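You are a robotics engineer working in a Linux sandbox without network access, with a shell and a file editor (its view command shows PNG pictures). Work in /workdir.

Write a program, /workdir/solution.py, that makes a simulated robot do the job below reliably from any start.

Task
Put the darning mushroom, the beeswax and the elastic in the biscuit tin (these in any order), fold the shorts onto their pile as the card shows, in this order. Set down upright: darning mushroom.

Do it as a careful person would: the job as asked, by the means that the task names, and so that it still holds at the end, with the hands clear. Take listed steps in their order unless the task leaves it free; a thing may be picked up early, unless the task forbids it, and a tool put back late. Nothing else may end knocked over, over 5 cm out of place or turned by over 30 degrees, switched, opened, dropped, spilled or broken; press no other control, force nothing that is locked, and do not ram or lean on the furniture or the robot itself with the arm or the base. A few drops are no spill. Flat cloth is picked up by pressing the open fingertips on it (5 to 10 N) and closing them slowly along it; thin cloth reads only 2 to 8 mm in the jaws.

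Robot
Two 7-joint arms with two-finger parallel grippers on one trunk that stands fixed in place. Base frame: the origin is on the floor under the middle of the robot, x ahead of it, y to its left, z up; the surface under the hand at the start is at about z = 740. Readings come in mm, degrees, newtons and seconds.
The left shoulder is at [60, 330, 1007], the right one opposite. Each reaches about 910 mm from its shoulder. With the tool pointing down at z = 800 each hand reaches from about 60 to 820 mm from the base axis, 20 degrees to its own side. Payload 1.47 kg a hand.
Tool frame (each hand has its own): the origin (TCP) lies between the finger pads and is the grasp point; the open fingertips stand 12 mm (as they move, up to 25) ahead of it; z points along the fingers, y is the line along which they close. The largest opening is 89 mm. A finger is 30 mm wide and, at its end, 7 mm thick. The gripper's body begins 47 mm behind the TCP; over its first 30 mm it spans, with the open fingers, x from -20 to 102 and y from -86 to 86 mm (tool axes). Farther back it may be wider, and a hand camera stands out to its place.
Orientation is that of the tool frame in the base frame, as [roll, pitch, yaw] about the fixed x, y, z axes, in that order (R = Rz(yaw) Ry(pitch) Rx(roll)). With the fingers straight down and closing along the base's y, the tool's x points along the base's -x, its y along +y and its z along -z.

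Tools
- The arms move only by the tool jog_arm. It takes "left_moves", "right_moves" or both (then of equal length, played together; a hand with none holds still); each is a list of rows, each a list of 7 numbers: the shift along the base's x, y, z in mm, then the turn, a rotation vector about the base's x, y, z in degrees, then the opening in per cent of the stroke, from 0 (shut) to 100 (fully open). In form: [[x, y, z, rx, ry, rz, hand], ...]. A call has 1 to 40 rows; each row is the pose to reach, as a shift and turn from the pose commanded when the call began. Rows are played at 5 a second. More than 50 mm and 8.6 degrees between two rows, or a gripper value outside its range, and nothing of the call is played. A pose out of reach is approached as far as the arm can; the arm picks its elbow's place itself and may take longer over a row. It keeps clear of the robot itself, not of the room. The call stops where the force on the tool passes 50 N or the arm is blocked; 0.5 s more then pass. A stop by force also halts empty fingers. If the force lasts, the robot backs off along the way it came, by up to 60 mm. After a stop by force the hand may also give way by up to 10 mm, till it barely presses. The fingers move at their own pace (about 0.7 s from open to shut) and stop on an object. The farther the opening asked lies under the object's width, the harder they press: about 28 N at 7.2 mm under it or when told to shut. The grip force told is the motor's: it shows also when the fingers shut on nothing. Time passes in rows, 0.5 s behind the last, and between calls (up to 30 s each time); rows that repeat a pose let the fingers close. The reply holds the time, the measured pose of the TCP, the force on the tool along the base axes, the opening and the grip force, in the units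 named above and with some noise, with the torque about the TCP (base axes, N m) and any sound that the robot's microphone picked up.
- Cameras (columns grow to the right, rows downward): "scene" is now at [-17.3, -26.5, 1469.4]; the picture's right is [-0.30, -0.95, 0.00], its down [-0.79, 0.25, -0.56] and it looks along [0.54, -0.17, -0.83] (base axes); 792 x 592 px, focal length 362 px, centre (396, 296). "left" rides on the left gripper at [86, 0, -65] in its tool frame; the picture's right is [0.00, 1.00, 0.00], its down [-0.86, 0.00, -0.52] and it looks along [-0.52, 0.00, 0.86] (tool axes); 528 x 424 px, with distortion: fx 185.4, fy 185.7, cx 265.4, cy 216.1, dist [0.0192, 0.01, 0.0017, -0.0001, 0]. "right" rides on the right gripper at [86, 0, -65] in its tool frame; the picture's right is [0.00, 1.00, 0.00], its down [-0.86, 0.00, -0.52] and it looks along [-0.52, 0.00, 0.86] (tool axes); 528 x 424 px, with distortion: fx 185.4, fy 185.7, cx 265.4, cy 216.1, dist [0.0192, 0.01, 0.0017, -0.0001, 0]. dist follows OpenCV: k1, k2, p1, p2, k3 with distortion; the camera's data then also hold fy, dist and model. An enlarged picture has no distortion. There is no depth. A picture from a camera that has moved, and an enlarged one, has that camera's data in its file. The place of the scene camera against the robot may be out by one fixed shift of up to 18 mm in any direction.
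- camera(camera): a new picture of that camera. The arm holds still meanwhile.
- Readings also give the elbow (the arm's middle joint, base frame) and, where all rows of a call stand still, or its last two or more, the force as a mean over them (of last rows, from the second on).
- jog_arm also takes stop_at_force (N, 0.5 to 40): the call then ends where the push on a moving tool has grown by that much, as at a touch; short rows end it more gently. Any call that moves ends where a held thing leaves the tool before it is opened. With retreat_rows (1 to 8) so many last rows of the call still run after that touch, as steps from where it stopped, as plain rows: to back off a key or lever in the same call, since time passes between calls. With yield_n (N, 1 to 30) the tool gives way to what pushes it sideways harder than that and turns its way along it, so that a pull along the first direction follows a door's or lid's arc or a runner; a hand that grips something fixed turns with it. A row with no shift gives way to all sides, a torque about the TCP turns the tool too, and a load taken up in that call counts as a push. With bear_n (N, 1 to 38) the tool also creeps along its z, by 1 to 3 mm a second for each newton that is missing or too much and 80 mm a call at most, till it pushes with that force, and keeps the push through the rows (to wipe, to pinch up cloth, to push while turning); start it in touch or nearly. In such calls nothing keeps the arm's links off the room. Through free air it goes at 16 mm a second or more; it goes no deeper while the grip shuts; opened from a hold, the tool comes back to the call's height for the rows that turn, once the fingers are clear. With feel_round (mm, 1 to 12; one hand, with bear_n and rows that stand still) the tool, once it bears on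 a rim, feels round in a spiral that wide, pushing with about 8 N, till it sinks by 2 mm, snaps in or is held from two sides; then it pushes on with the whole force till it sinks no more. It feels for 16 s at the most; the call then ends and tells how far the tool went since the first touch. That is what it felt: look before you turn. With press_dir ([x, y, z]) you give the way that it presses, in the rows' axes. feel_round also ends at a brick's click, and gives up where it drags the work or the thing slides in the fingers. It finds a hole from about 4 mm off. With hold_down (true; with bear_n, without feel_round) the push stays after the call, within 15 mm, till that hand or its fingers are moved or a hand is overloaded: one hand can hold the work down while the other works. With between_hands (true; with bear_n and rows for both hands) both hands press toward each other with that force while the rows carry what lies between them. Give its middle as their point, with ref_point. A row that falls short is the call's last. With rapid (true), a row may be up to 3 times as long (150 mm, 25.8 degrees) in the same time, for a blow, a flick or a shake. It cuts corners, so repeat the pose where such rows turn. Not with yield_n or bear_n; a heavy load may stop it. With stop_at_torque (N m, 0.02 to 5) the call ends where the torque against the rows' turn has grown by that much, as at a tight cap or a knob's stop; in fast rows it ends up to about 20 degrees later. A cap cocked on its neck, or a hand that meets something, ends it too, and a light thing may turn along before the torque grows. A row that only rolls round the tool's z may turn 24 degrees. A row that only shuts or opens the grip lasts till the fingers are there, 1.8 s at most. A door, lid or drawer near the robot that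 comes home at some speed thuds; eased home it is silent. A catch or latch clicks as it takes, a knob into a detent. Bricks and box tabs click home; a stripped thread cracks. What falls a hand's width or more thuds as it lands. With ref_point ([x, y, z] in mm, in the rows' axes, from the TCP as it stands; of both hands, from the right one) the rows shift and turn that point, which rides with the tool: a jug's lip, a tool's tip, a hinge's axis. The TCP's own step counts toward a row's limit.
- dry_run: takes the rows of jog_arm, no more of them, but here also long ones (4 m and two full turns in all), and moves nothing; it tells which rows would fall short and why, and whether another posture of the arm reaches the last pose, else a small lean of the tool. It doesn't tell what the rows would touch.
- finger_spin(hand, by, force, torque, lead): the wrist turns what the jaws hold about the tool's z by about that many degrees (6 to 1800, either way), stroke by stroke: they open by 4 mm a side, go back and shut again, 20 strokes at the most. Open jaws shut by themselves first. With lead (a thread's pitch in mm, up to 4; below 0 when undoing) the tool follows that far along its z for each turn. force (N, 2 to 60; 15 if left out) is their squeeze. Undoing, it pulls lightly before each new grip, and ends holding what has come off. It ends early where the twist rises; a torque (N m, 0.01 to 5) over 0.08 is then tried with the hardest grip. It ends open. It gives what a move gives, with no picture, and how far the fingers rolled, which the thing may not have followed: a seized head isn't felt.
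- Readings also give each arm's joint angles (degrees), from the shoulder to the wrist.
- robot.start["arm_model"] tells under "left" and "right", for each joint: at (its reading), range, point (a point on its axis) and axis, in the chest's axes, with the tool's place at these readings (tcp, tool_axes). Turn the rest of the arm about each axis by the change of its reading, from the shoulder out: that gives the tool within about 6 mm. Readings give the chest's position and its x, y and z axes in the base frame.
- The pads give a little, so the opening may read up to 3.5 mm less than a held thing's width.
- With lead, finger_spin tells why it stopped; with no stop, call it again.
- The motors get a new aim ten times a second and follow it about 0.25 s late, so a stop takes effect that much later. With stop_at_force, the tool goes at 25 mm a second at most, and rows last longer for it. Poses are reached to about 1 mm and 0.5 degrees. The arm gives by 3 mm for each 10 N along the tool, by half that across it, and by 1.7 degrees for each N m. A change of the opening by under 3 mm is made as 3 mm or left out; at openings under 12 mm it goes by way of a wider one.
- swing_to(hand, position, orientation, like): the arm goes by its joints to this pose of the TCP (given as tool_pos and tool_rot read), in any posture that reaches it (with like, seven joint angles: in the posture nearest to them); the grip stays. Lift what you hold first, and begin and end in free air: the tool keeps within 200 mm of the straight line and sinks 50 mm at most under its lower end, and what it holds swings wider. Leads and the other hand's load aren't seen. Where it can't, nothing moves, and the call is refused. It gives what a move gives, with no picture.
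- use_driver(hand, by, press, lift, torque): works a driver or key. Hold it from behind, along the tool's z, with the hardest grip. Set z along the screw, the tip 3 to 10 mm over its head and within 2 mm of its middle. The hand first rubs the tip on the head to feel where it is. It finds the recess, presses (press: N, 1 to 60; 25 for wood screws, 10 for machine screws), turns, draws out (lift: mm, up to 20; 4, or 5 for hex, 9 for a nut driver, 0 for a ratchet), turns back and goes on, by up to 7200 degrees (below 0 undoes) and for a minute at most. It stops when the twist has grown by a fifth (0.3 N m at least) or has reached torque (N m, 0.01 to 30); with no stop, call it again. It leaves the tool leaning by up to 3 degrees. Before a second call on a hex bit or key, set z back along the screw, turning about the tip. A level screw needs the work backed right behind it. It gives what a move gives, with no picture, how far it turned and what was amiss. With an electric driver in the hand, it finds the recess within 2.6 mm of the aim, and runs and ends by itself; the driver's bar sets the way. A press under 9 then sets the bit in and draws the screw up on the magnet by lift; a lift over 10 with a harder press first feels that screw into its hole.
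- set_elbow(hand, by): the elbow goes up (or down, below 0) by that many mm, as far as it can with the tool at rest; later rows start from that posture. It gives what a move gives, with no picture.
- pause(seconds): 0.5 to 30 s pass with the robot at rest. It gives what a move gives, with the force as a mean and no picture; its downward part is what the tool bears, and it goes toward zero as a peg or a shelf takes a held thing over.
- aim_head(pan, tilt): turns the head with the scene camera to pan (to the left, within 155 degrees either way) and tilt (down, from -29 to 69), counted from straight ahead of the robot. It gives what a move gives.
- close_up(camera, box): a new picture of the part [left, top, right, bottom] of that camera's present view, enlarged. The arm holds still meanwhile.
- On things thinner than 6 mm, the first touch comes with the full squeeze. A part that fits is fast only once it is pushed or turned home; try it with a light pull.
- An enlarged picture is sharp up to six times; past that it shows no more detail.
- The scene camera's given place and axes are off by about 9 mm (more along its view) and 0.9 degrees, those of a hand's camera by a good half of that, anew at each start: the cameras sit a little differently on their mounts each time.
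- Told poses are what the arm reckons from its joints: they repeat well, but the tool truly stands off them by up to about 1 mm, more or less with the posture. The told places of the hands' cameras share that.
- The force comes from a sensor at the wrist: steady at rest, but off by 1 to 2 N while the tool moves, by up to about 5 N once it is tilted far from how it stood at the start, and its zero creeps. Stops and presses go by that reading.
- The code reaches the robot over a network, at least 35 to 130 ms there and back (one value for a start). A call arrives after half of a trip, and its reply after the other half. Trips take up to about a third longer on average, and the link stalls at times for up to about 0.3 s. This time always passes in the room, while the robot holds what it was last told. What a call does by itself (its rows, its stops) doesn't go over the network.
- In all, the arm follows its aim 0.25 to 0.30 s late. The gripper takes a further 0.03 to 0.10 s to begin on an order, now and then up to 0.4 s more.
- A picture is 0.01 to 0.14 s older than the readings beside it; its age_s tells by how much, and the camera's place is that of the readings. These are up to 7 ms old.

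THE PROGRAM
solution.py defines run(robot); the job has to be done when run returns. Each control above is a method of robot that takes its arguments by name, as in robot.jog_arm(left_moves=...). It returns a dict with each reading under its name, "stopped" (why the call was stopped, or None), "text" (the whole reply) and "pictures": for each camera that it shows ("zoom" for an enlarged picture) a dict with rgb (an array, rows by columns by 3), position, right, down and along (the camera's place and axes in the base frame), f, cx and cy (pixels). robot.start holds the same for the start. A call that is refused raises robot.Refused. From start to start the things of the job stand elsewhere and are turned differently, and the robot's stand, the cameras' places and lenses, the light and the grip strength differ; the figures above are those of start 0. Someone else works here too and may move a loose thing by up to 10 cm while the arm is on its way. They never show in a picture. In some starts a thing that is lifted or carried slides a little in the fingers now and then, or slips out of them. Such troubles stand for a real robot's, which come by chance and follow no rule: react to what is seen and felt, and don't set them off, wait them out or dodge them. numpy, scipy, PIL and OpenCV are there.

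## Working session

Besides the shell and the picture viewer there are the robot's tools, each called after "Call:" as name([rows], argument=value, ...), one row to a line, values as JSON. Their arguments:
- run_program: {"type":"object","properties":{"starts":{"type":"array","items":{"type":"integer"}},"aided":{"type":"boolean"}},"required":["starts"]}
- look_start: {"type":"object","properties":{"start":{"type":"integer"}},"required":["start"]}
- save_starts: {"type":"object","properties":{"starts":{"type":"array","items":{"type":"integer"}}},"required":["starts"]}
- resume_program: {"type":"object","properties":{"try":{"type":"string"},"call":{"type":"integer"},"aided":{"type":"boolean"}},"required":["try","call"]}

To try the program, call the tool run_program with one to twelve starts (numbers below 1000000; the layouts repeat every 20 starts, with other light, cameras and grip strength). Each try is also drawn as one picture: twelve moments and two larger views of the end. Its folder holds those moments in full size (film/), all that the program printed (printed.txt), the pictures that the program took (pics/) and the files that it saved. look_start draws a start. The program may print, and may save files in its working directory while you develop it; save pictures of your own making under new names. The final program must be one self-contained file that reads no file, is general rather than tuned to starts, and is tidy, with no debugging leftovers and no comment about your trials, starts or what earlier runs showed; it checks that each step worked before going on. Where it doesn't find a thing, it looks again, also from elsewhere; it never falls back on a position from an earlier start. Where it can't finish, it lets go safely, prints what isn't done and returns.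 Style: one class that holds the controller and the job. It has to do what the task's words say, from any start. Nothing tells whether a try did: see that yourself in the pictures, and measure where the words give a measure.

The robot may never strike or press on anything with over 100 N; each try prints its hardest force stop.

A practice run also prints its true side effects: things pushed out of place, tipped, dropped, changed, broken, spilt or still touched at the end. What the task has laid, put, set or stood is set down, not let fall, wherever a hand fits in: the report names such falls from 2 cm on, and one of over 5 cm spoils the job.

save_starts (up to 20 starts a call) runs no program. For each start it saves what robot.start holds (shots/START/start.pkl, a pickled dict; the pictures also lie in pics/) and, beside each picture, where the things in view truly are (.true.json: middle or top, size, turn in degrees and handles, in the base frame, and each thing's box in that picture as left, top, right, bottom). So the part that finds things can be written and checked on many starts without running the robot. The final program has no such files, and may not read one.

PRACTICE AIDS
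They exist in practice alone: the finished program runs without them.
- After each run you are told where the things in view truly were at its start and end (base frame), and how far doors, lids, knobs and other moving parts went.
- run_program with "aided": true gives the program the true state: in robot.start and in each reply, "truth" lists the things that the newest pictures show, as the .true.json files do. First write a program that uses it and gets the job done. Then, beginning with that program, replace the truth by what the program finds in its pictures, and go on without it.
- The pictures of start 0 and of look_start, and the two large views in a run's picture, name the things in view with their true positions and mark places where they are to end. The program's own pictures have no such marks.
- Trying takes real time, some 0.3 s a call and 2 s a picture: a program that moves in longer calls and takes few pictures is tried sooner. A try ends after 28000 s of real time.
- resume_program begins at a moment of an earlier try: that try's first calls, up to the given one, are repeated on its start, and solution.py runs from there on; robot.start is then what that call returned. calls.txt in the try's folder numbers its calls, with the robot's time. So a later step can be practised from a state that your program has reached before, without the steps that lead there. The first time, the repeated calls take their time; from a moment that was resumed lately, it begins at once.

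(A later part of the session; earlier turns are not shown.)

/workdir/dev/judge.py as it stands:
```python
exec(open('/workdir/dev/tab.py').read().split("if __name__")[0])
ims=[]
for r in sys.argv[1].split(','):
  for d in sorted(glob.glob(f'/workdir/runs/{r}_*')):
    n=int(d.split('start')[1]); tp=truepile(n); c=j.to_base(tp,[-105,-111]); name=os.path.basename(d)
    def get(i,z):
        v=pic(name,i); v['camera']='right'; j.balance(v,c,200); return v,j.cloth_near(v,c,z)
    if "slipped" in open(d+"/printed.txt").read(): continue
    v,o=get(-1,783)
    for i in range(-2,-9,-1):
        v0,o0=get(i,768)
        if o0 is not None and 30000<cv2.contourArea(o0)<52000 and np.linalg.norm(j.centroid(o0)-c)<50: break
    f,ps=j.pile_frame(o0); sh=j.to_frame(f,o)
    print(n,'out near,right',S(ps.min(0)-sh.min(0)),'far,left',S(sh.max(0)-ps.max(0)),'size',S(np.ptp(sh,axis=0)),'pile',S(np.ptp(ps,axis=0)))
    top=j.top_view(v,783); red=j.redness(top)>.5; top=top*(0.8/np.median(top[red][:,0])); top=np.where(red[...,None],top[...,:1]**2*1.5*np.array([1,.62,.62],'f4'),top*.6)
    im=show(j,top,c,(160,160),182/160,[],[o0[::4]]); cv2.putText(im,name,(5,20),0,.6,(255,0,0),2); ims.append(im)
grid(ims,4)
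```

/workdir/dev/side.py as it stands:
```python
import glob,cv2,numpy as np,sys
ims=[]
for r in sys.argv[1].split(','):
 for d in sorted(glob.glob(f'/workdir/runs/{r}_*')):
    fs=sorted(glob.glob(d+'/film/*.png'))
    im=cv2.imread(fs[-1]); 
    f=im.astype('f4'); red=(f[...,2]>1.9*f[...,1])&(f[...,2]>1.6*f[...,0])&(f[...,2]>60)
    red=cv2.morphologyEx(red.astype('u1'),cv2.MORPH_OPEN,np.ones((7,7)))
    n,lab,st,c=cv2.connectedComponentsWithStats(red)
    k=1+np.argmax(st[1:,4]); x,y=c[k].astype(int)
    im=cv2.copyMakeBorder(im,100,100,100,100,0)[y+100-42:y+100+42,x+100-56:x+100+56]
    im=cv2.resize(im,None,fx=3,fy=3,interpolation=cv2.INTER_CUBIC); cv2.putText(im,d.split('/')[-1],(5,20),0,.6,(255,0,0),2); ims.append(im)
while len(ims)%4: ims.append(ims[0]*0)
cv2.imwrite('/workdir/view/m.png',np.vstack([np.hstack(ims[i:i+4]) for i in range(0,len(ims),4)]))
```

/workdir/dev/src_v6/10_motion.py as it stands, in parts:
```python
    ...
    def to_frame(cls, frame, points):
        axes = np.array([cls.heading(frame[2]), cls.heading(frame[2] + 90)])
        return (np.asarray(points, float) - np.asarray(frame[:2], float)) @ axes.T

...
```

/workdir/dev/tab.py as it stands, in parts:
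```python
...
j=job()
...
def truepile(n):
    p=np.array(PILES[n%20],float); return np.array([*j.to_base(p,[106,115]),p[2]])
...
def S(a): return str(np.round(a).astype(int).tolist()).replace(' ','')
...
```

Call:
run_program(starts=[479,461,480,482,485,486,487,489,490,491,496,483])

```text
start 479: the program ran to its end; ended at 284 s after 153 calls; force stops 0; side effects: none; picture: runs/091_start479/film.png
truly, at the start (base frame, mm): darning mushroom middle [497.0, 266.0, 768.0], turned -176.0 degrees; biscuit tin top [645.0, 255.0, 744.0], turned -90.0 degrees; beeswax middle [542.0, 137.0, 750.0], turned -46.0 degrees; elastic middle [414.0, 146.0, 753.0], turned 134.0 degrees; red shorts middle [609.0, -130.0, 743.0], its own corners (two of the hem, then the upper outer ends) [[428.0, 110.0, 748.0], [428.0, -370.0, 748.0], [792.0, -278.0, 748.0], [791.0, 14.0, 752.0]], the middle of its top edge [792.0, -130.0, 742.0], 100% lying open; biscuit tin middle [645.0, 255.0, 757.0], turned -90.0 degrees
truly, at the end (base frame, mm): darning mushroom middle [614.0, 279.0, 772.0], turned -58.0 degrees; biscuit tin top [645.0, 255.0, 744.0], turned -90.0 degrees; beeswax middle [613.0, 225.0, 754.0], turned -90.0 degrees; elastic middle [680.0, 240.0, 756.0], turned -117.0 degrees; red shorts middle [596.0, -527.0, 780.0], its own corners (two of the hem, then the upper outer ends) [[682.0, -617.0, 772.0], [699.0, -609.0, 776.0], [716.0, -524.0, 774.0], [716.0, -527.0, 789.0]], the middle of its top edge [665.0, -390.0, 780.0], 32% lying open; folded red shorts middle [614.0, -535.0, 763.0], turned -65.0 degrees; folded red shorts middle [596.0, -538.0, 747.0], turned -68.0 degrees
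Done: the things are in the tin and the shorts lie folded on their pile.

start 461: the program ran to its end; ended at 279 s after 153 calls; force stops 0; side effects: none; picture: runs/091_start461/film.png
truly, at the start (base frame, mm): darning mushroom middle [408.0, 166.0, 768.0], turned 1.0 degrees; biscuit tin top [529.0, 319.0, 744.0], turned 142.0 degrees; beeswax middle [580.0, 140.0, 750.0], turned 11.0 degrees; elastic middle [369.0, 298.0, 753.0], turned -14.0 degrees; red shorts middle [559.0, -130.0, 743.0], its own corners (two of the hem, then the upper outer ends) [[378.0, 110.0, 748.0], [378.0, -370.0, 748.0], [742.0, -278.0, 748.0], [741.0, 15.0, 752.0]], the middle of its top edge [742.0, -130.0, 742.0], 100% lying open; biscuit tin middle [529.0, 319.0, 757.0], turned 142.0 degrees
truly, at the end (base frame, mm): darning mushroom middle [564.0, 324.0, 772.0], turned 9.0 degrees; biscuit tin top [529.0, 319.0, 744.0], turned 142.0 degrees; beeswax middle [522.0, 363.0, 754.0], turned 143.0 degrees; elastic middle [496.0, 296.0, 756.0], turned -25.0 degrees; red shorts middle [595.0, -519.0, 781.0], its own corners (two of the hem, then the upper outer ends) [[645.0, -630.0, 772.0], [662.0, -629.0, 776.0], [713.0, -551.0, 773.0], [714.0, -557.0, 787.0]], the middle of its top edge [705.0, -411.0, 784.0], 32% lying open; biscuit tin middle [529.0, 319.0, 757.0], turned 142.0 degrees; folded red shorts middle [602.0, -535.0, 763.0], turned -85.0 degrees; folded red shorts middle [589.0, -548.0, 747.0], turned -88.0 degrees
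Done: the things are in the tin and the shorts lie folded on their pile.

start 480: the program ran to its end; ended at 276 s after 153 calls; force stops 0; side effects: none; picture: runs/091_start480/film.png
truly, at the start (base frame, mm): darning mushroom middle [369.0, 120.0, 768.0], turned 37.0 degrees; biscuit tin top [595.0, 55.0, 744.0], turned -90.0 degrees; beeswax middle [430.0, -31.0, 750.0], turned 159.0 degrees; elastic middle [362.0, 13.0, 753.0], turned 163.0 degrees; red shorts middle [559.0, -330.0, 743.0], its own corners (two of the hem, then the upper outer ends) [[378.0, -90.0, 748.0], [378.0, -570.0, 748.0], [742.0, -478.0, 748.0], [741.0, -186.0, 752.0]], the middle of its top edge [742.0, -330.0, 742.0], 100% lying open; biscuit tin middle [595.0, 55.0, 757.0], turned -90.0 degrees
truly, at the end (base frame, mm): darning mushroom middle [574.0, 79.0, 772.0], turned 1.0 degrees; biscuit tin top [595.0, 55.0, 744.0], turned -90.0 degrees; beeswax middle [564.0, 22.0, 754.0], turned -90.0 degrees; elastic middle [636.0, 44.0, 756.0], turned 140.0 degrees; red shorts middle [601.0, -710.0, 781.0], its own corners (two of the hem, then the upper outer ends) [[625.0, -822.0, 772.0], [647.0, -838.0, 780.0], [706.0, -768.0, 774.0], [697.0, -778.0, 792.0]], the middle of its top edge [729.0, -635.0, 785.0], 31% lying open; folded red shorts middle [607.0, -729.0, 763.0], turned -99.0 degrees; folded red shorts middle [593.0, -729.0, 747.0], turned -101.0 degrees
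Done: the things are in the tin and the shorts lie folded on their pile.

start 482: the program ran to its end; ended at 278 s after 152 calls; force stops 0; side effects: none; picture: runs/091_start482/film.png
truly, at the start (base frame, mm): darning mushroom middle [488.0, 239.0, 768.0], turned 158.0 degrees; biscuit tin top [695.0, 105.0, 744.0], turned -90.0 degrees; beeswax middle [434.0, -74.0, 750.0], turned -160.0 degrees; elastic middle [474.0, 158.0, 753.0], turned 10.0 degrees; red shorts middle [659.0, -280.0, 743.0], its own corners (two of the hem, then the upper outer ends) [[478.0, -40.0, 748.0], [478.0, -520.0, 748.0], [842.0, -428.0, 748.0], [841.0, -136.0, 752.0]], the middle of its top edge [842.0, -280.0, 742.0], 100% lying open; biscuit tin middle [695.0, 105.0, 757.0], turned -90.0 degrees
truly, at the end (base frame, mm): darning mushroom middle [678.0, 128.0, 772.0], turned -80.0 degrees; biscuit tin top [695.0, 105.0, 744.0], turned -90.0 degrees; beeswax middle [661.0, 76.0, 754.0], turned -90.0 degrees; elastic middle [729.0, 93.0, 756.0], turned 142.0 degrees; red shorts middle [721.0, -692.0, 781.0], its own corners (two of the hem, then the upper outer ends) [[751.0, -807.0, 772.0], [754.0, -815.0, 778.0], [818.0, -759.0, 774.0], [810.0, -777.0, 786.0]], the middle of its top edge [858.0, -638.0, 787.0], 31% lying open
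Done: the things are in the tin and the shorts lie folded on their pile.

start 485: the program ran to its end; ended at 292 s after 152 calls; force stops 0; side effects: none; picture: runs/091_start485/film.png
truly, at the start (base frame, mm): darning mushroom middle [507.0, 342.0, 768.0], turned -57.0 degrees; biscuit tin top [695.0, 205.0, 744.0], turned -90.0 degrees; beeswax middle [524.0, 81.0, 750.0], turned 165.0 degrees; elastic middle [502.0, 194.0, 753.0], turned 90.0 degrees; red shorts middle [659.0, -180.0, 743.0], its own corners (two of the hem, then the upper outer ends) [[478.0, 60.0, 747.0], [478.0, -420.0, 748.0], [842.0, -328.0, 748.0], [841.0, -36.0, 751.0]], the middle of its top edge [842.0, -180.0, 742.0], 100% lying open; biscuit tin middle [695.0, 205.0, 757.0], turned -90.0 degrees
truly, at the end (base frame, mm): darning mushroom middle [715.0, 179.0, 772.0], turned 51.0 degrees; biscuit tin top [695.0, 205.0, 744.0], turned -90.0 degrees; beeswax middle [720.0, 238.0, 754.0], turned 180.0 degrees; elastic middle [656.0, 217.0, 756.0], turned -144.0 degrees; red shorts middle [675.0, -558.0, 782.0], its own corners (two of the hem, then the upper outer ends) [[723.0, -662.0, 772.0], [731.0, -677.0, 787.0], [778.0, -617.0, 775.0], [779.0, -610.0, 794.0]], the middle of its top edge [797.0, -474.0, 779.0], 29% lying open; folded red shorts middle [684.0, -580.0, 763.0], turned -97.0 degrees; folded red shorts middle [669.0, -583.0, 747.0], turned -99.0 degrees
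Done: the things are in the tin and the shorts lie folded on their pile.

start 486: the program ran to its end; ended at 284 s after 153 calls; force stops 0; side effects: none; picture: runs/091_start486/film.png
truly, at the start (base frame, mm): darning mushroom middle [517.0, 390.0, 768.0], turned -48.0 degrees; biscuit tin top [645.0, 255.0, 744.0], turned -90.0 degrees; beeswax middle [467.0, 310.0, 750.0], turned 94.0 degrees; elastic middle [464.0, 183.0, 753.0], turned -50.0 degrees; red shorts middle [609.0, -130.0, 743.0], its own corners (two of the hem, then the upper outer ends) [[428.0, 110.0, 748.0], [428.0, -370.0, 748.0], [792.0, -278.0, 748.0], [791.0, 14.0, 752.0]], the middle of its top edge [792.0, -130.0, 742.0], 100% lying open; biscuit tin middle [645.0, 255.0, 757.0], turned -90.0 degrees
truly, at the end (base frame, mm): darning mushroom middle [665.0, 227.0, 772.0], turned 55.0 degrees; biscuit tin top [645.0, 255.0, 744.0], turned -90.0 degrees; beeswax middle [680.0, 286.0, 754.0], turned 90.0 degrees; elastic middle [605.0, 266.0, 756.0], turned 80.0 degrees; red shorts middle [661.0, -532.0, 781.0], its own corners (two of the hem, then the upper outer ends) [[652.0, -641.0, 772.0], [667.0, -664.0, 775.0], [748.0, -617.0, 774.0], [742.0, -615.0, 795.0]], the middle of its top edge [805.0, -486.0, 782.0], 31% lying open; folded red shorts middle [662.0, -549.0, 763.0], turned -114.0 degrees; folded red shorts middle [655.0, -536.0, 747.0], turned -117.0 degrees
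Done: the things are in the tin and the shorts lie folded on their pile.

start 487: the program ran to its end; ended at 291 s after 159 calls; force stops 0; side effects: none; picture: runs/091_start487/film.png
truly, at the start (base frame, mm): darning mushroom middle [559.0, 373.0, 768.0], turned -109.0 degrees; biscuit tin top [695.0, 205.0, 744.0], turned -90.0 degrees; beeswax middle [507.0, 201.0, 750.0], turned 89.0 degrees; elastic middle [544.0, 119.0, 753.0], turned -4.0 degrees; red shorts middle [659.0, -180.0, 743.0], its own corners (two of the hem, then the upper outer ends) [[478.0, 60.0, 748.0], [478.0, -420.0, 748.0], [842.0, -328.0, 748.0], [841.0, -35.0, 752.0]], the middle of its top edge [842.0, -180.0, 742.0], 100% lying open; biscuit tin middle [695.0, 205.0, 757.0], turned -90.0 degrees
truly, at the end (base frame, mm): darning mushroom middle [676.0, 227.0, 772.0], turned -6.0 degrees; biscuit tin top [695.0, 205.0, 744.0], turned -90.0 degrees; beeswax middle [664.0, 172.0, 754.0], turned 90.0 degrees; elastic middle [738.0, 193.0, 756.0], turned 133.0 degrees; red shorts middle [647.0, -563.0, 781.0], its own corners (two of the hem, then the upper outer ends) [[686.0, -668.0, 772.0], [718.0, -678.0, 774.0], [764.0, -605.0, 774.0], [757.0, -601.0, 794.0]], the middle of its top edge [758.0, -460.0, 779.0], 32% lying open; folded red shorts middle [655.0, -581.0, 763.0], turned -87.0 degrees; folded red shorts middle [641.0, -595.0, 747.0], turned -90.0 degrees
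Done: the things are in the tin and the shorts lie folded on their pile.

start 489: the program ran to its end; ended at 286 s after 164 calls; force stops 0; side effects: none; picture: runs/091_start489/film.png
truly, at the start (base frame, mm): darning mushroom middle [548.0, 212.0, 768.0], turned 148.0 degrees; biscuit tin top [695.0, 155.0, 744.0], turned -90.0 degrees; beeswax middle [496.0, 59.0, 750.0], turned -169.0 degrees; elastic middle [500.0, 123.0, 753.0], turned -38.0 degrees; red shorts middle [659.0, -230.0, 743.0], its own corners (two of the hem, then the upper outer ends) [[478.0, 10.0, 748.0], [478.0, -470.0, 748.0], [842.0, -378.0, 748.0], [841.0, -86.0, 752.0]], the middle of its top edge [842.0, -230.0, 742.0], 100% lying open; biscuit tin middle [695.0, 155.0, 757.0], turned -90.0 degrees
truly, at the end (base frame, mm): darning mushroom middle [672.0, 178.0, 772.0], turned -88.0 degrees; biscuit tin top [695.0, 155.0, 744.0], turned -90.0 degrees; beeswax middle [672.0, 121.0, 754.0], turned 180.0 degrees; elastic middle [738.0, 142.0, 756.0], turned 89.0 degrees; red shorts middle [670.0, -619.0, 782.0], its own corners (two of the hem, then the upper outer ends) [[731.0, -715.0, 772.0], [749.0, -724.0, 781.0], [782.0, -655.0, 774.0], [784.0, -656.0, 790.0]], the middle of its top edge [773.0, -511.0, 779.0], 30% lying open; folded red shorts middle [684.0, -640.0, 763.0], turned -86.0 degrees; folded red shorts middle [671.0, -654.0, 747.0], turned -88.0 degrees
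Done: the things are in the tin and the shorts lie folded on their pile.

start 490: the program ran to its end; ended at 303 s after 164 calls; force stops 0; side effects: none; picture: runs/091_start490/film.png
truly, at the start (base frame, mm): darning mushroom middle [455.0, 72.0, 768.0], turned 166.0 degrees; biscuit tin top [645.0, 55.0, 744.0], turned -90.0 degrees; beeswax middle [415.0, 178.0, 750.0], turned -81.0 degrees; elastic middle [482.0, -42.0, 753.0], turned -82.0 degrees; red shorts middle [609.0, -330.0, 743.0], its own corners (two of the hem, then the upper outer ends) [[428.0, -90.0, 748.0], [428.0, -570.0, 748.0], [792.0, -478.0, 748.0], [791.0, -186.0, 752.0]], the middle of its top edge [792.0, -330.0, 742.0], 100% lying open; biscuit tin middle [645.0, 55.0, 757.0], turned -90.0 degrees
truly, at the end (base frame, mm): darning mushroom middle [640.0, 79.0, 772.0], turned 130.0 degrees; biscuit tin top [645.0, 55.0, 744.0], turned -90.0 degrees; beeswax middle [613.0, 23.0, 754.0], turned -90.0 degrees; elastic middle [685.0, 44.0, 756.0], turned -121.0 degrees; red shorts middle [617.0, -708.0, 781.0], its own corners (two of the hem, then the upper outer ends) [[676.0, -807.0, 772.0], [686.0, -821.0, 785.0], [731.0, -750.0, 774.0], [723.0, -752.0, 798.0]], the middle of its top edge [727.0, -607.0, 782.0], 30% lying open; folded red shorts middle [624.0, -723.0, 763.0], turned -88.0 degrees; folded red shorts middle [610.0, -737.0, 747.0], turned -91.0 degrees
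Done: the things are in the tin and the shorts lie folded on their pile.

start 491: the program ran to its end; ended at 295 s after 154 calls; force stops 0; side effects: none; picture: runs/091_start491/film.png
truly, at the start (base frame, mm): darning mushroom middle [469.0, 200.0, 768.0], turned -100.0 degrees; biscuit tin top [645.0, 205.0, 744.0], turned -90.0 degrees; beeswax middle [440.0, 110.0, 750.0], turned -64.0 degrees; elastic middle [427.0, 289.0, 753.0], turned 96.0 degrees; red shorts middle [609.0, -180.0, 743.0], its own corners (two of the hem, then the upper outer ends) [[428.0, 60.0, 748.0], [428.0, -420.0, 748.0], [792.0, -328.0, 748.0], [791.0, -36.0, 752.0]], the middle of its top edge [792.0, -180.0, 742.0], 100% lying open; biscuit tin middle [645.0, 205.0, 757.0], turned -90.0 degrees
truly, at the end (base frame, mm): darning mushroom middle [615.0, 232.0, 772.0], turned 28.0 degrees; biscuit tin top [645.0, 205.0, 744.0], turned -90.0 degrees; beeswax middle [612.0, 174.0, 754.0], turned -90.0 degrees; elastic middle [679.0, 193.0, 756.0], turned -148.0 degrees; red shorts middle [639.0, -570.0, 781.0], its own corners (two of the hem, then the upper outer ends) [[707.0, -667.0, 772.0], [733.0, -672.0, 777.0], [753.0, -585.0, 774.0], [754.0, -597.0, 785.0]], the middle of its top edge [728.0, -452.0, 783.0], 31% lying open; folded red shorts middle [649.0, -589.0, 763.0], turned -79.0 degrees; folded red shorts middle [639.0, -598.0, 747.0], turned -82.0 degrees
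Done: the things are in the tin and the shorts lie folded on their pile.

start 496: the program ran to its end; ended at 281 s after 154 calls; force stops 0; side effects: none; picture: runs/091_start496/film.png
truly, at the start (base frame, mm): darning mushroom middle [483.0, 184.0, 768.0], turned 49.0 degrees; biscuit tin top [645.0, 155.0, 744.0], turned -90.0 degrees; beeswax middle [524.0, 303.0, 750.0], turned -92.0 degrees; elastic middle [397.0, 1.0, 753.0], turned -173.0 degrees; red shorts middle [609.0, -230.0, 743.0], its own corners (two of the hem, then the upper outer ends) [[428.0, 10.0, 748.0], [428.0, -470.0, 748.0], [792.0, -378.0, 748.0], [791.0, -86.0, 752.0]], the middle of its top edge [792.0, -230.0, 742.0], 100% lying open; biscuit tin middle [645.0, 155.0, 757.0], turned -90.0 degrees
truly, at the end (base frame, mm): darning mushroom middle [657.0, 132.0, 772.0], turned 178.0 degrees; biscuit tin top [645.0, 155.0, 744.0], turned -90.0 degrees; beeswax middle [675.0, 190.0, 754.0], turned -90.0 degrees; elastic middle [596.0, 169.0, 756.0], turned -9.0 degrees; red shorts middle [624.0, -615.0, 781.0], its own corners (two of the hem, then the upper outer ends) [[718.0, -703.0, 775.0], [722.0, -693.0, 786.0], [739.0, -613.0, 772.0], [744.0, -636.0, 785.0]], the middle of its top edge [704.0, -497.0, 787.0], 31% lying open; folded red shorts middle [640.0, -630.0, 763.0], turned -72.0 degrees; folded red shorts middle [624.0, -636.0, 747.0], turned -74.0 degrees
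Done: the things are in the tin and the shorts lie folded on their pile.

start 483: the program ran to its end; ended at 284 s after 153 calls; force stops 0; side effects: none; picture: runs/091_start483/film.png
truly, at the start (base frame, mm): darning mushroom middle [308.0, 150.0, 768.0], turned 117.0 degrees; biscuit tin top [476.0, 252.0, 744.0], turned -118.0 degrees; beeswax middle [521.0, 90.0, 750.0], turned -172.0 degrees; elastic middle [309.0, 258.0, 753.0], turned 146.0 degrees; red shorts middle [509.0, -180.0, 743.0], its own corners (two of the hem, then the upper outer ends) [[328.0, 60.0, 748.0], [328.0, -420.0, 748.0], [692.0, -328.0, 748.0], [691.0, -35.0, 752.0]], the middle of its top edge [692.0, -180.0, 742.0], 100% lying open; biscuit tin middle [476.0, 252.0, 757.0], turned -118.0 degrees; card middle [845.0, -212.0, 873.0], turned -88.0 degrees
truly, at the end (base frame, mm): darning mushroom middle [463.0, 284.0, 772.0], turned -125.0 degrees; biscuit tin top [476.0, 252.0, 744.0], turned -118.0 degrees; beeswax middle [435.0, 236.0, 754.0], turned -117.0 degrees; elastic middle [500.0, 224.0, 756.0], turned -115.0 degrees; red shorts middle [512.0, -579.0, 781.0], its own corners (two of the hem, then the upper outer ends) [[540.0, -705.0, 772.0], [550.0, -708.0, 778.0], [616.0, -632.0, 773.0], [614.0, -642.0, 785.0]], the middle of its top edge [638.0, -498.0, 784.0], 30% lying open; folded red shorts middle [522.0, -597.0, 763.0], turned -98.0 degrees; folded red shorts middle [507.0, -598.0, 747.0], turned -100.0 degrees; biscuit tin middle [476.0, 252.0, 757.0], turned -118.0 degrees
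Done: the things are in the tin and the shorts lie folded on their pile.
```

```bash
cd /workdir; python3 dev/judge.py 091; python3 dev/side.py 091; cat > dev/ends.py <<'EOF'
exec(open('/workdir/dev/tab.py').read().split("if __name__")[0])
E={479:[[682,-617,772],[699,-609,776],[716,-524,774],[716,-527,789],[665,-390,780]],
461:[[645,-630,772],[662,-629,776],[713,-551,773],[714,-557,787],[705,-411,784]],
480:[[625,-822,772],[647,-838,780],[706,-768,774],[697,-778,792],[729,-635,785]],
482:[[751,-807,772],[754,-815,778],[818,-759,774],[810,-777,786],[858,-638,787]],
485:[[723,-662,772],[731,-677,787],[778,-617,775],[779,-610,794],[797,-474,779]],
486:[[652,-641,772],[667,-664,775],[748,-617,774],[742,-615,795],[805,-486,782]],
487:[[686,-668,772],[718,-678,774],[764,-605,774],[757,-601,794],[758,-460,779]],
489:[[731,-715,772],[749,-724,781],[782,-655,774],[784,-656,790],[773,-511,779]],
490:[[676,-807,772],[686,-821,785],[731,-750,774],[723,-752,798],[727,-607,782]],
491:[[707,-667,772],[733,-672,777],[753,-585,774],[754,-597,785],[728,-452,783]],
496:[[718,-703,775],[722,-693,786],[739,-613,772],[744,-636,785],[704,-497,787]],
483:[[540,-705,772],[550,-708,778],[616,-632,773],[614,-642,785],[638,-498,784]]}
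for k in E: print(k,S([[*j.to_frame(truepile(k),p[:2]),p[2]] for p in E[k]]))
EOF
python3 dev/ends.py
```

```text
461 out near,right [-1,0] far,left [7,-1] size [217,221] pile [211,222]
479 out near,right [6,3] far,left [0,0] size [212,222] pile [206,218]
480 out near,right [5,-7] far,left [-2,5] size [221,225] pile [218,228]
482 out near,right [-2,-8] far,left [3,5] size [225,227] pile [223,229]
483 out near,right [0,4] far,left [-3,-3] size [204,218] pile [207,216]
485 out near,right [4,-5] far,left [-4,1] size [211,216] pile [211,221]
486 out near,right [0,-3] far,left [-4,-2] size [215,225] pile [219,230]
487 out near,right [4,-7] far,left [0,3] size [224,226] pile [220,230]
489 out near,right [3,-7] far,left [-6,3] size [215,225] pile [219,230]
490 out near,right [0,-6] far,left [-1,-3] size [214,216] pile [214,225]
491 out near,right [-3,-5] far,left [-3,4] size [204,220] pile [210,221]
496 out near,right [1,-4] far,left [-3,1] size [204,214] pile [207,218]
479 [[-79,-218,772],[-60,-218,776],[-9,-148,774],[-10,-151,789],[2,-5,780]]
461 [[-71,-213,772],[-54,-214,776],[3,-141,773],[4,-147,787],[7,0,784]]
480 [[-74,-204,772],[-49,-216,780],[-2,-138,774],[-9,-149,792],[0,-3,785]]
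482 [[-60,-198,772],[-56,-205,778],[-7,-136,774],[-10,-155,786],[2,-9,787]]
485 [[-58,-192,772],[-49,-206,787],[-9,-140,775],[-9,-133,794],[-8,4,779]]
486 [[-78,-203,772],[-55,-218,775],[0,-142,774],[-6,-143,795],[-1,1,782]]
487 [[-80,-204,772],[-48,-215,774],[2,-145,774],[-5,-140,794],[3,0,779]]
489 [[-64,-193,772],[-47,-203,781],[-9,-137,774],[-7,-138,790],[-8,7,779]]
490 [[-57,-201,772],[-47,-215,785],[0,-146,774],[-8,-147,798],[1,-3,782]]
491 [[-65,-202,772],[-40,-212,777],[-4,-131,774],[-5,-143,785],[-3,5,783]]
496 [[-54,-209,775],[-47,-200,786],[-7,-129,772],[-9,-153,785],[-4,-8,787]]
483 [[-72,-219,772],[-62,-221,778],[-7,-136,773],[-8,-147,785],[-4,-1,784]]
```

View /workdir/view/o.png

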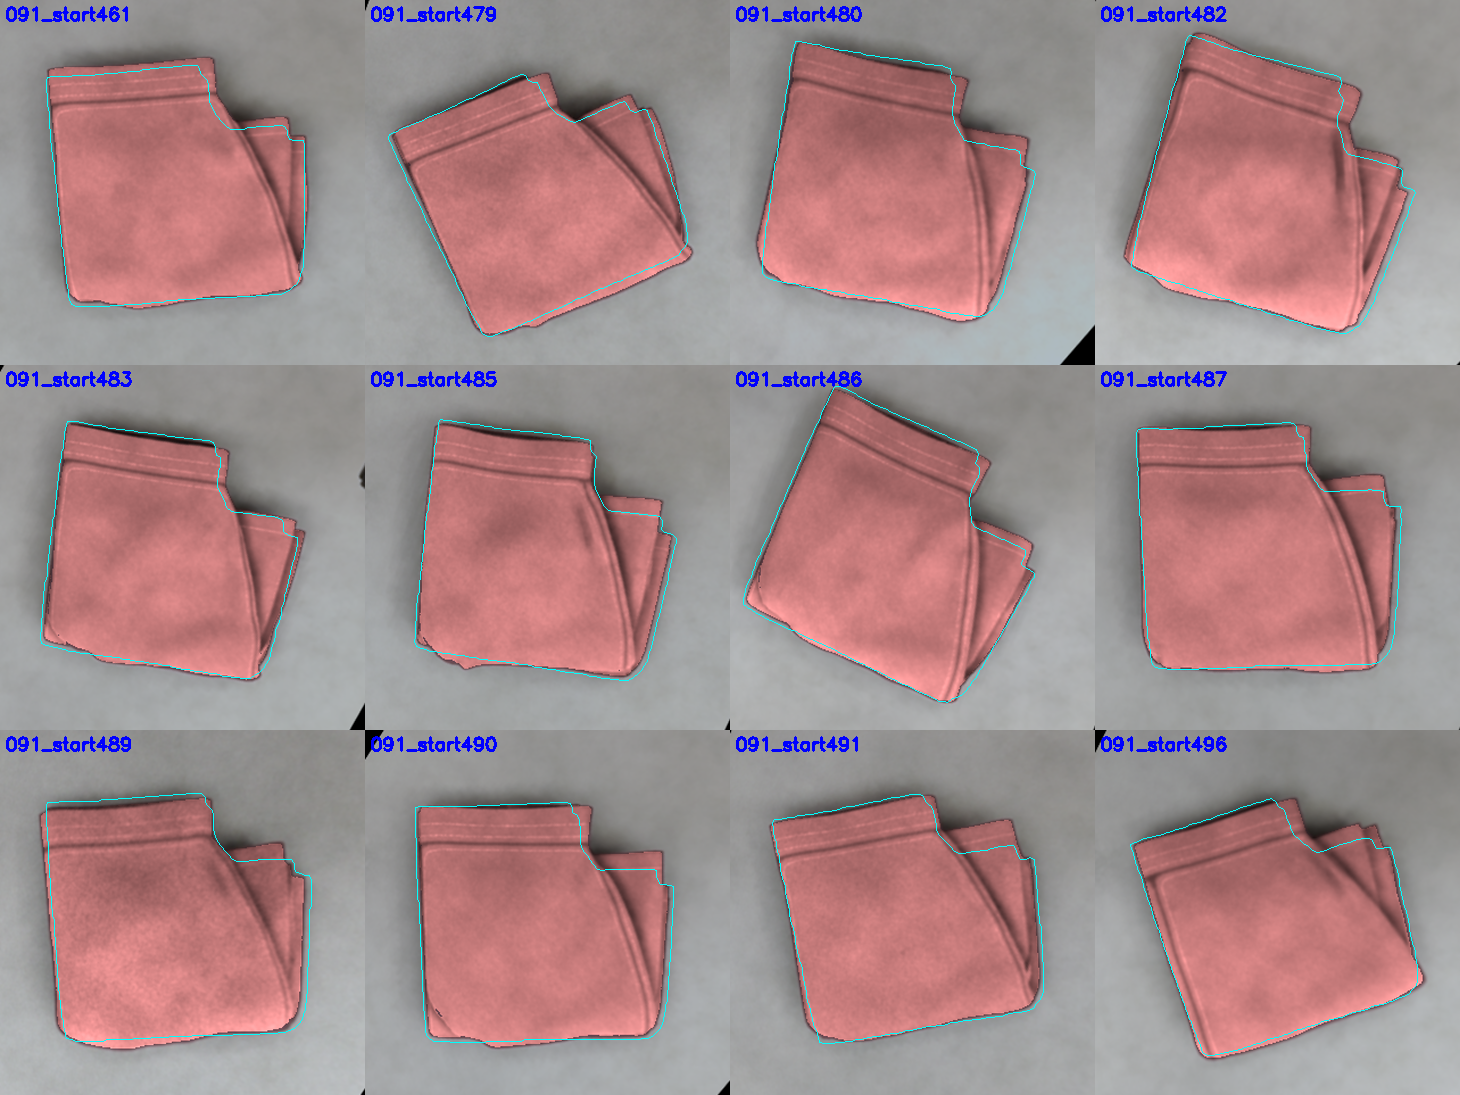

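```bash
cd /workdir && md5sum solution.py dev/final_091.py && wc -l solution.py && ls && ls dev && cat dev/judge.py
```

```text
7aac189b5dfea27f8b063917b9546092  solution.py
7aac189b5dfea27f8b063917b9546092  dev/final_091.py
1020 solution.py
__pycache__
dev
pics
runs
shots
solution.py
src
start0
view
devjob.py
ends.py
f1.py
final_073.py
final_082.py
final_085.py
final_091.py
gf.py
hang.py
hs.py
judge.py
lay.py
lay2.py
lean.py
lib.py
mk.sh
mk2.sh
mm.py
mont.py
off.py
old_50.py
old_55.py
old_55s.py
ortho.py
ov.py
pick.py
piles.py
r_a.py
r_all.py
r_b.py
r_f1.py
r_f2.py
r_l1.py
r_l2.py
r_look.py
r_p2.py
r_p3.py
r_pat.py
r_sv.py
r_v.py
r_w.py
r_x.py
r_y.py
r_z.py
side.py
sk.py
slots
src_v1
src_v2
src_v3
src_v4
src_v5
src_v6
sz.py
t1.py
t2.py
t3.py
t_c.py
t_cal.py
t_el.py
t_tin.py
t_tin2.py
tab.py
v12.sh
vf.py
wc.py
exec(open('/workdir/dev/tab.py').read().split("if __name__")[0])
ims=[]
for r in sys.argv[1].split(','):
  for d in sorted(glob.glob(f'/workdir/runs/{r}_*')):
    n=int(d.split('start')[1]); tp=truepile(n); c=j.to_base(tp,[-105,-111]); name=os.path.basename(d)
    def get(i,z):
        v=pic(name,i); v['camera']='right'; j.balance(v,c,200); return v,j.cloth_near(v,c,z)
    if "slipped" in open(d+"/printed.txt").read(): continue
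    v,o=get(-1,783)
    for i in range(-2,-9,-1):
        v0,o0=get(i,768)
        if o0 is not None and 30000<cv2.contourArea(o0)<52000 and np.linalg.norm(j.centroid(o0)-c)<50: break
    f,ps=j.pile_frame(o0); sh=j.to_frame(f,o)
    print(n,'out near,right',S(ps.min(0)-sh.min(0)),'far,left',S(sh.max(0)-ps.max(0)),'size',S(np.ptp(sh,axis=0)),'pile',S(np.ptp(ps,axis=0)))
    top=j.top_view(v,783); red=j.redness(top)>.5; top=top*(0.8/np.median(top[red][:,0])); top=np.where(red[...,None],top[...,:1]**2*1.5*np.array([1,.62,.62],'f4'),top*.6)
    im=show(j,top,c,(160,160),182/160,[],[o0[::4]]); cv2.putText(im,name,(5,20),0,.6,(255,0,0),2); ims.append(im)
grid(ims,4)
```

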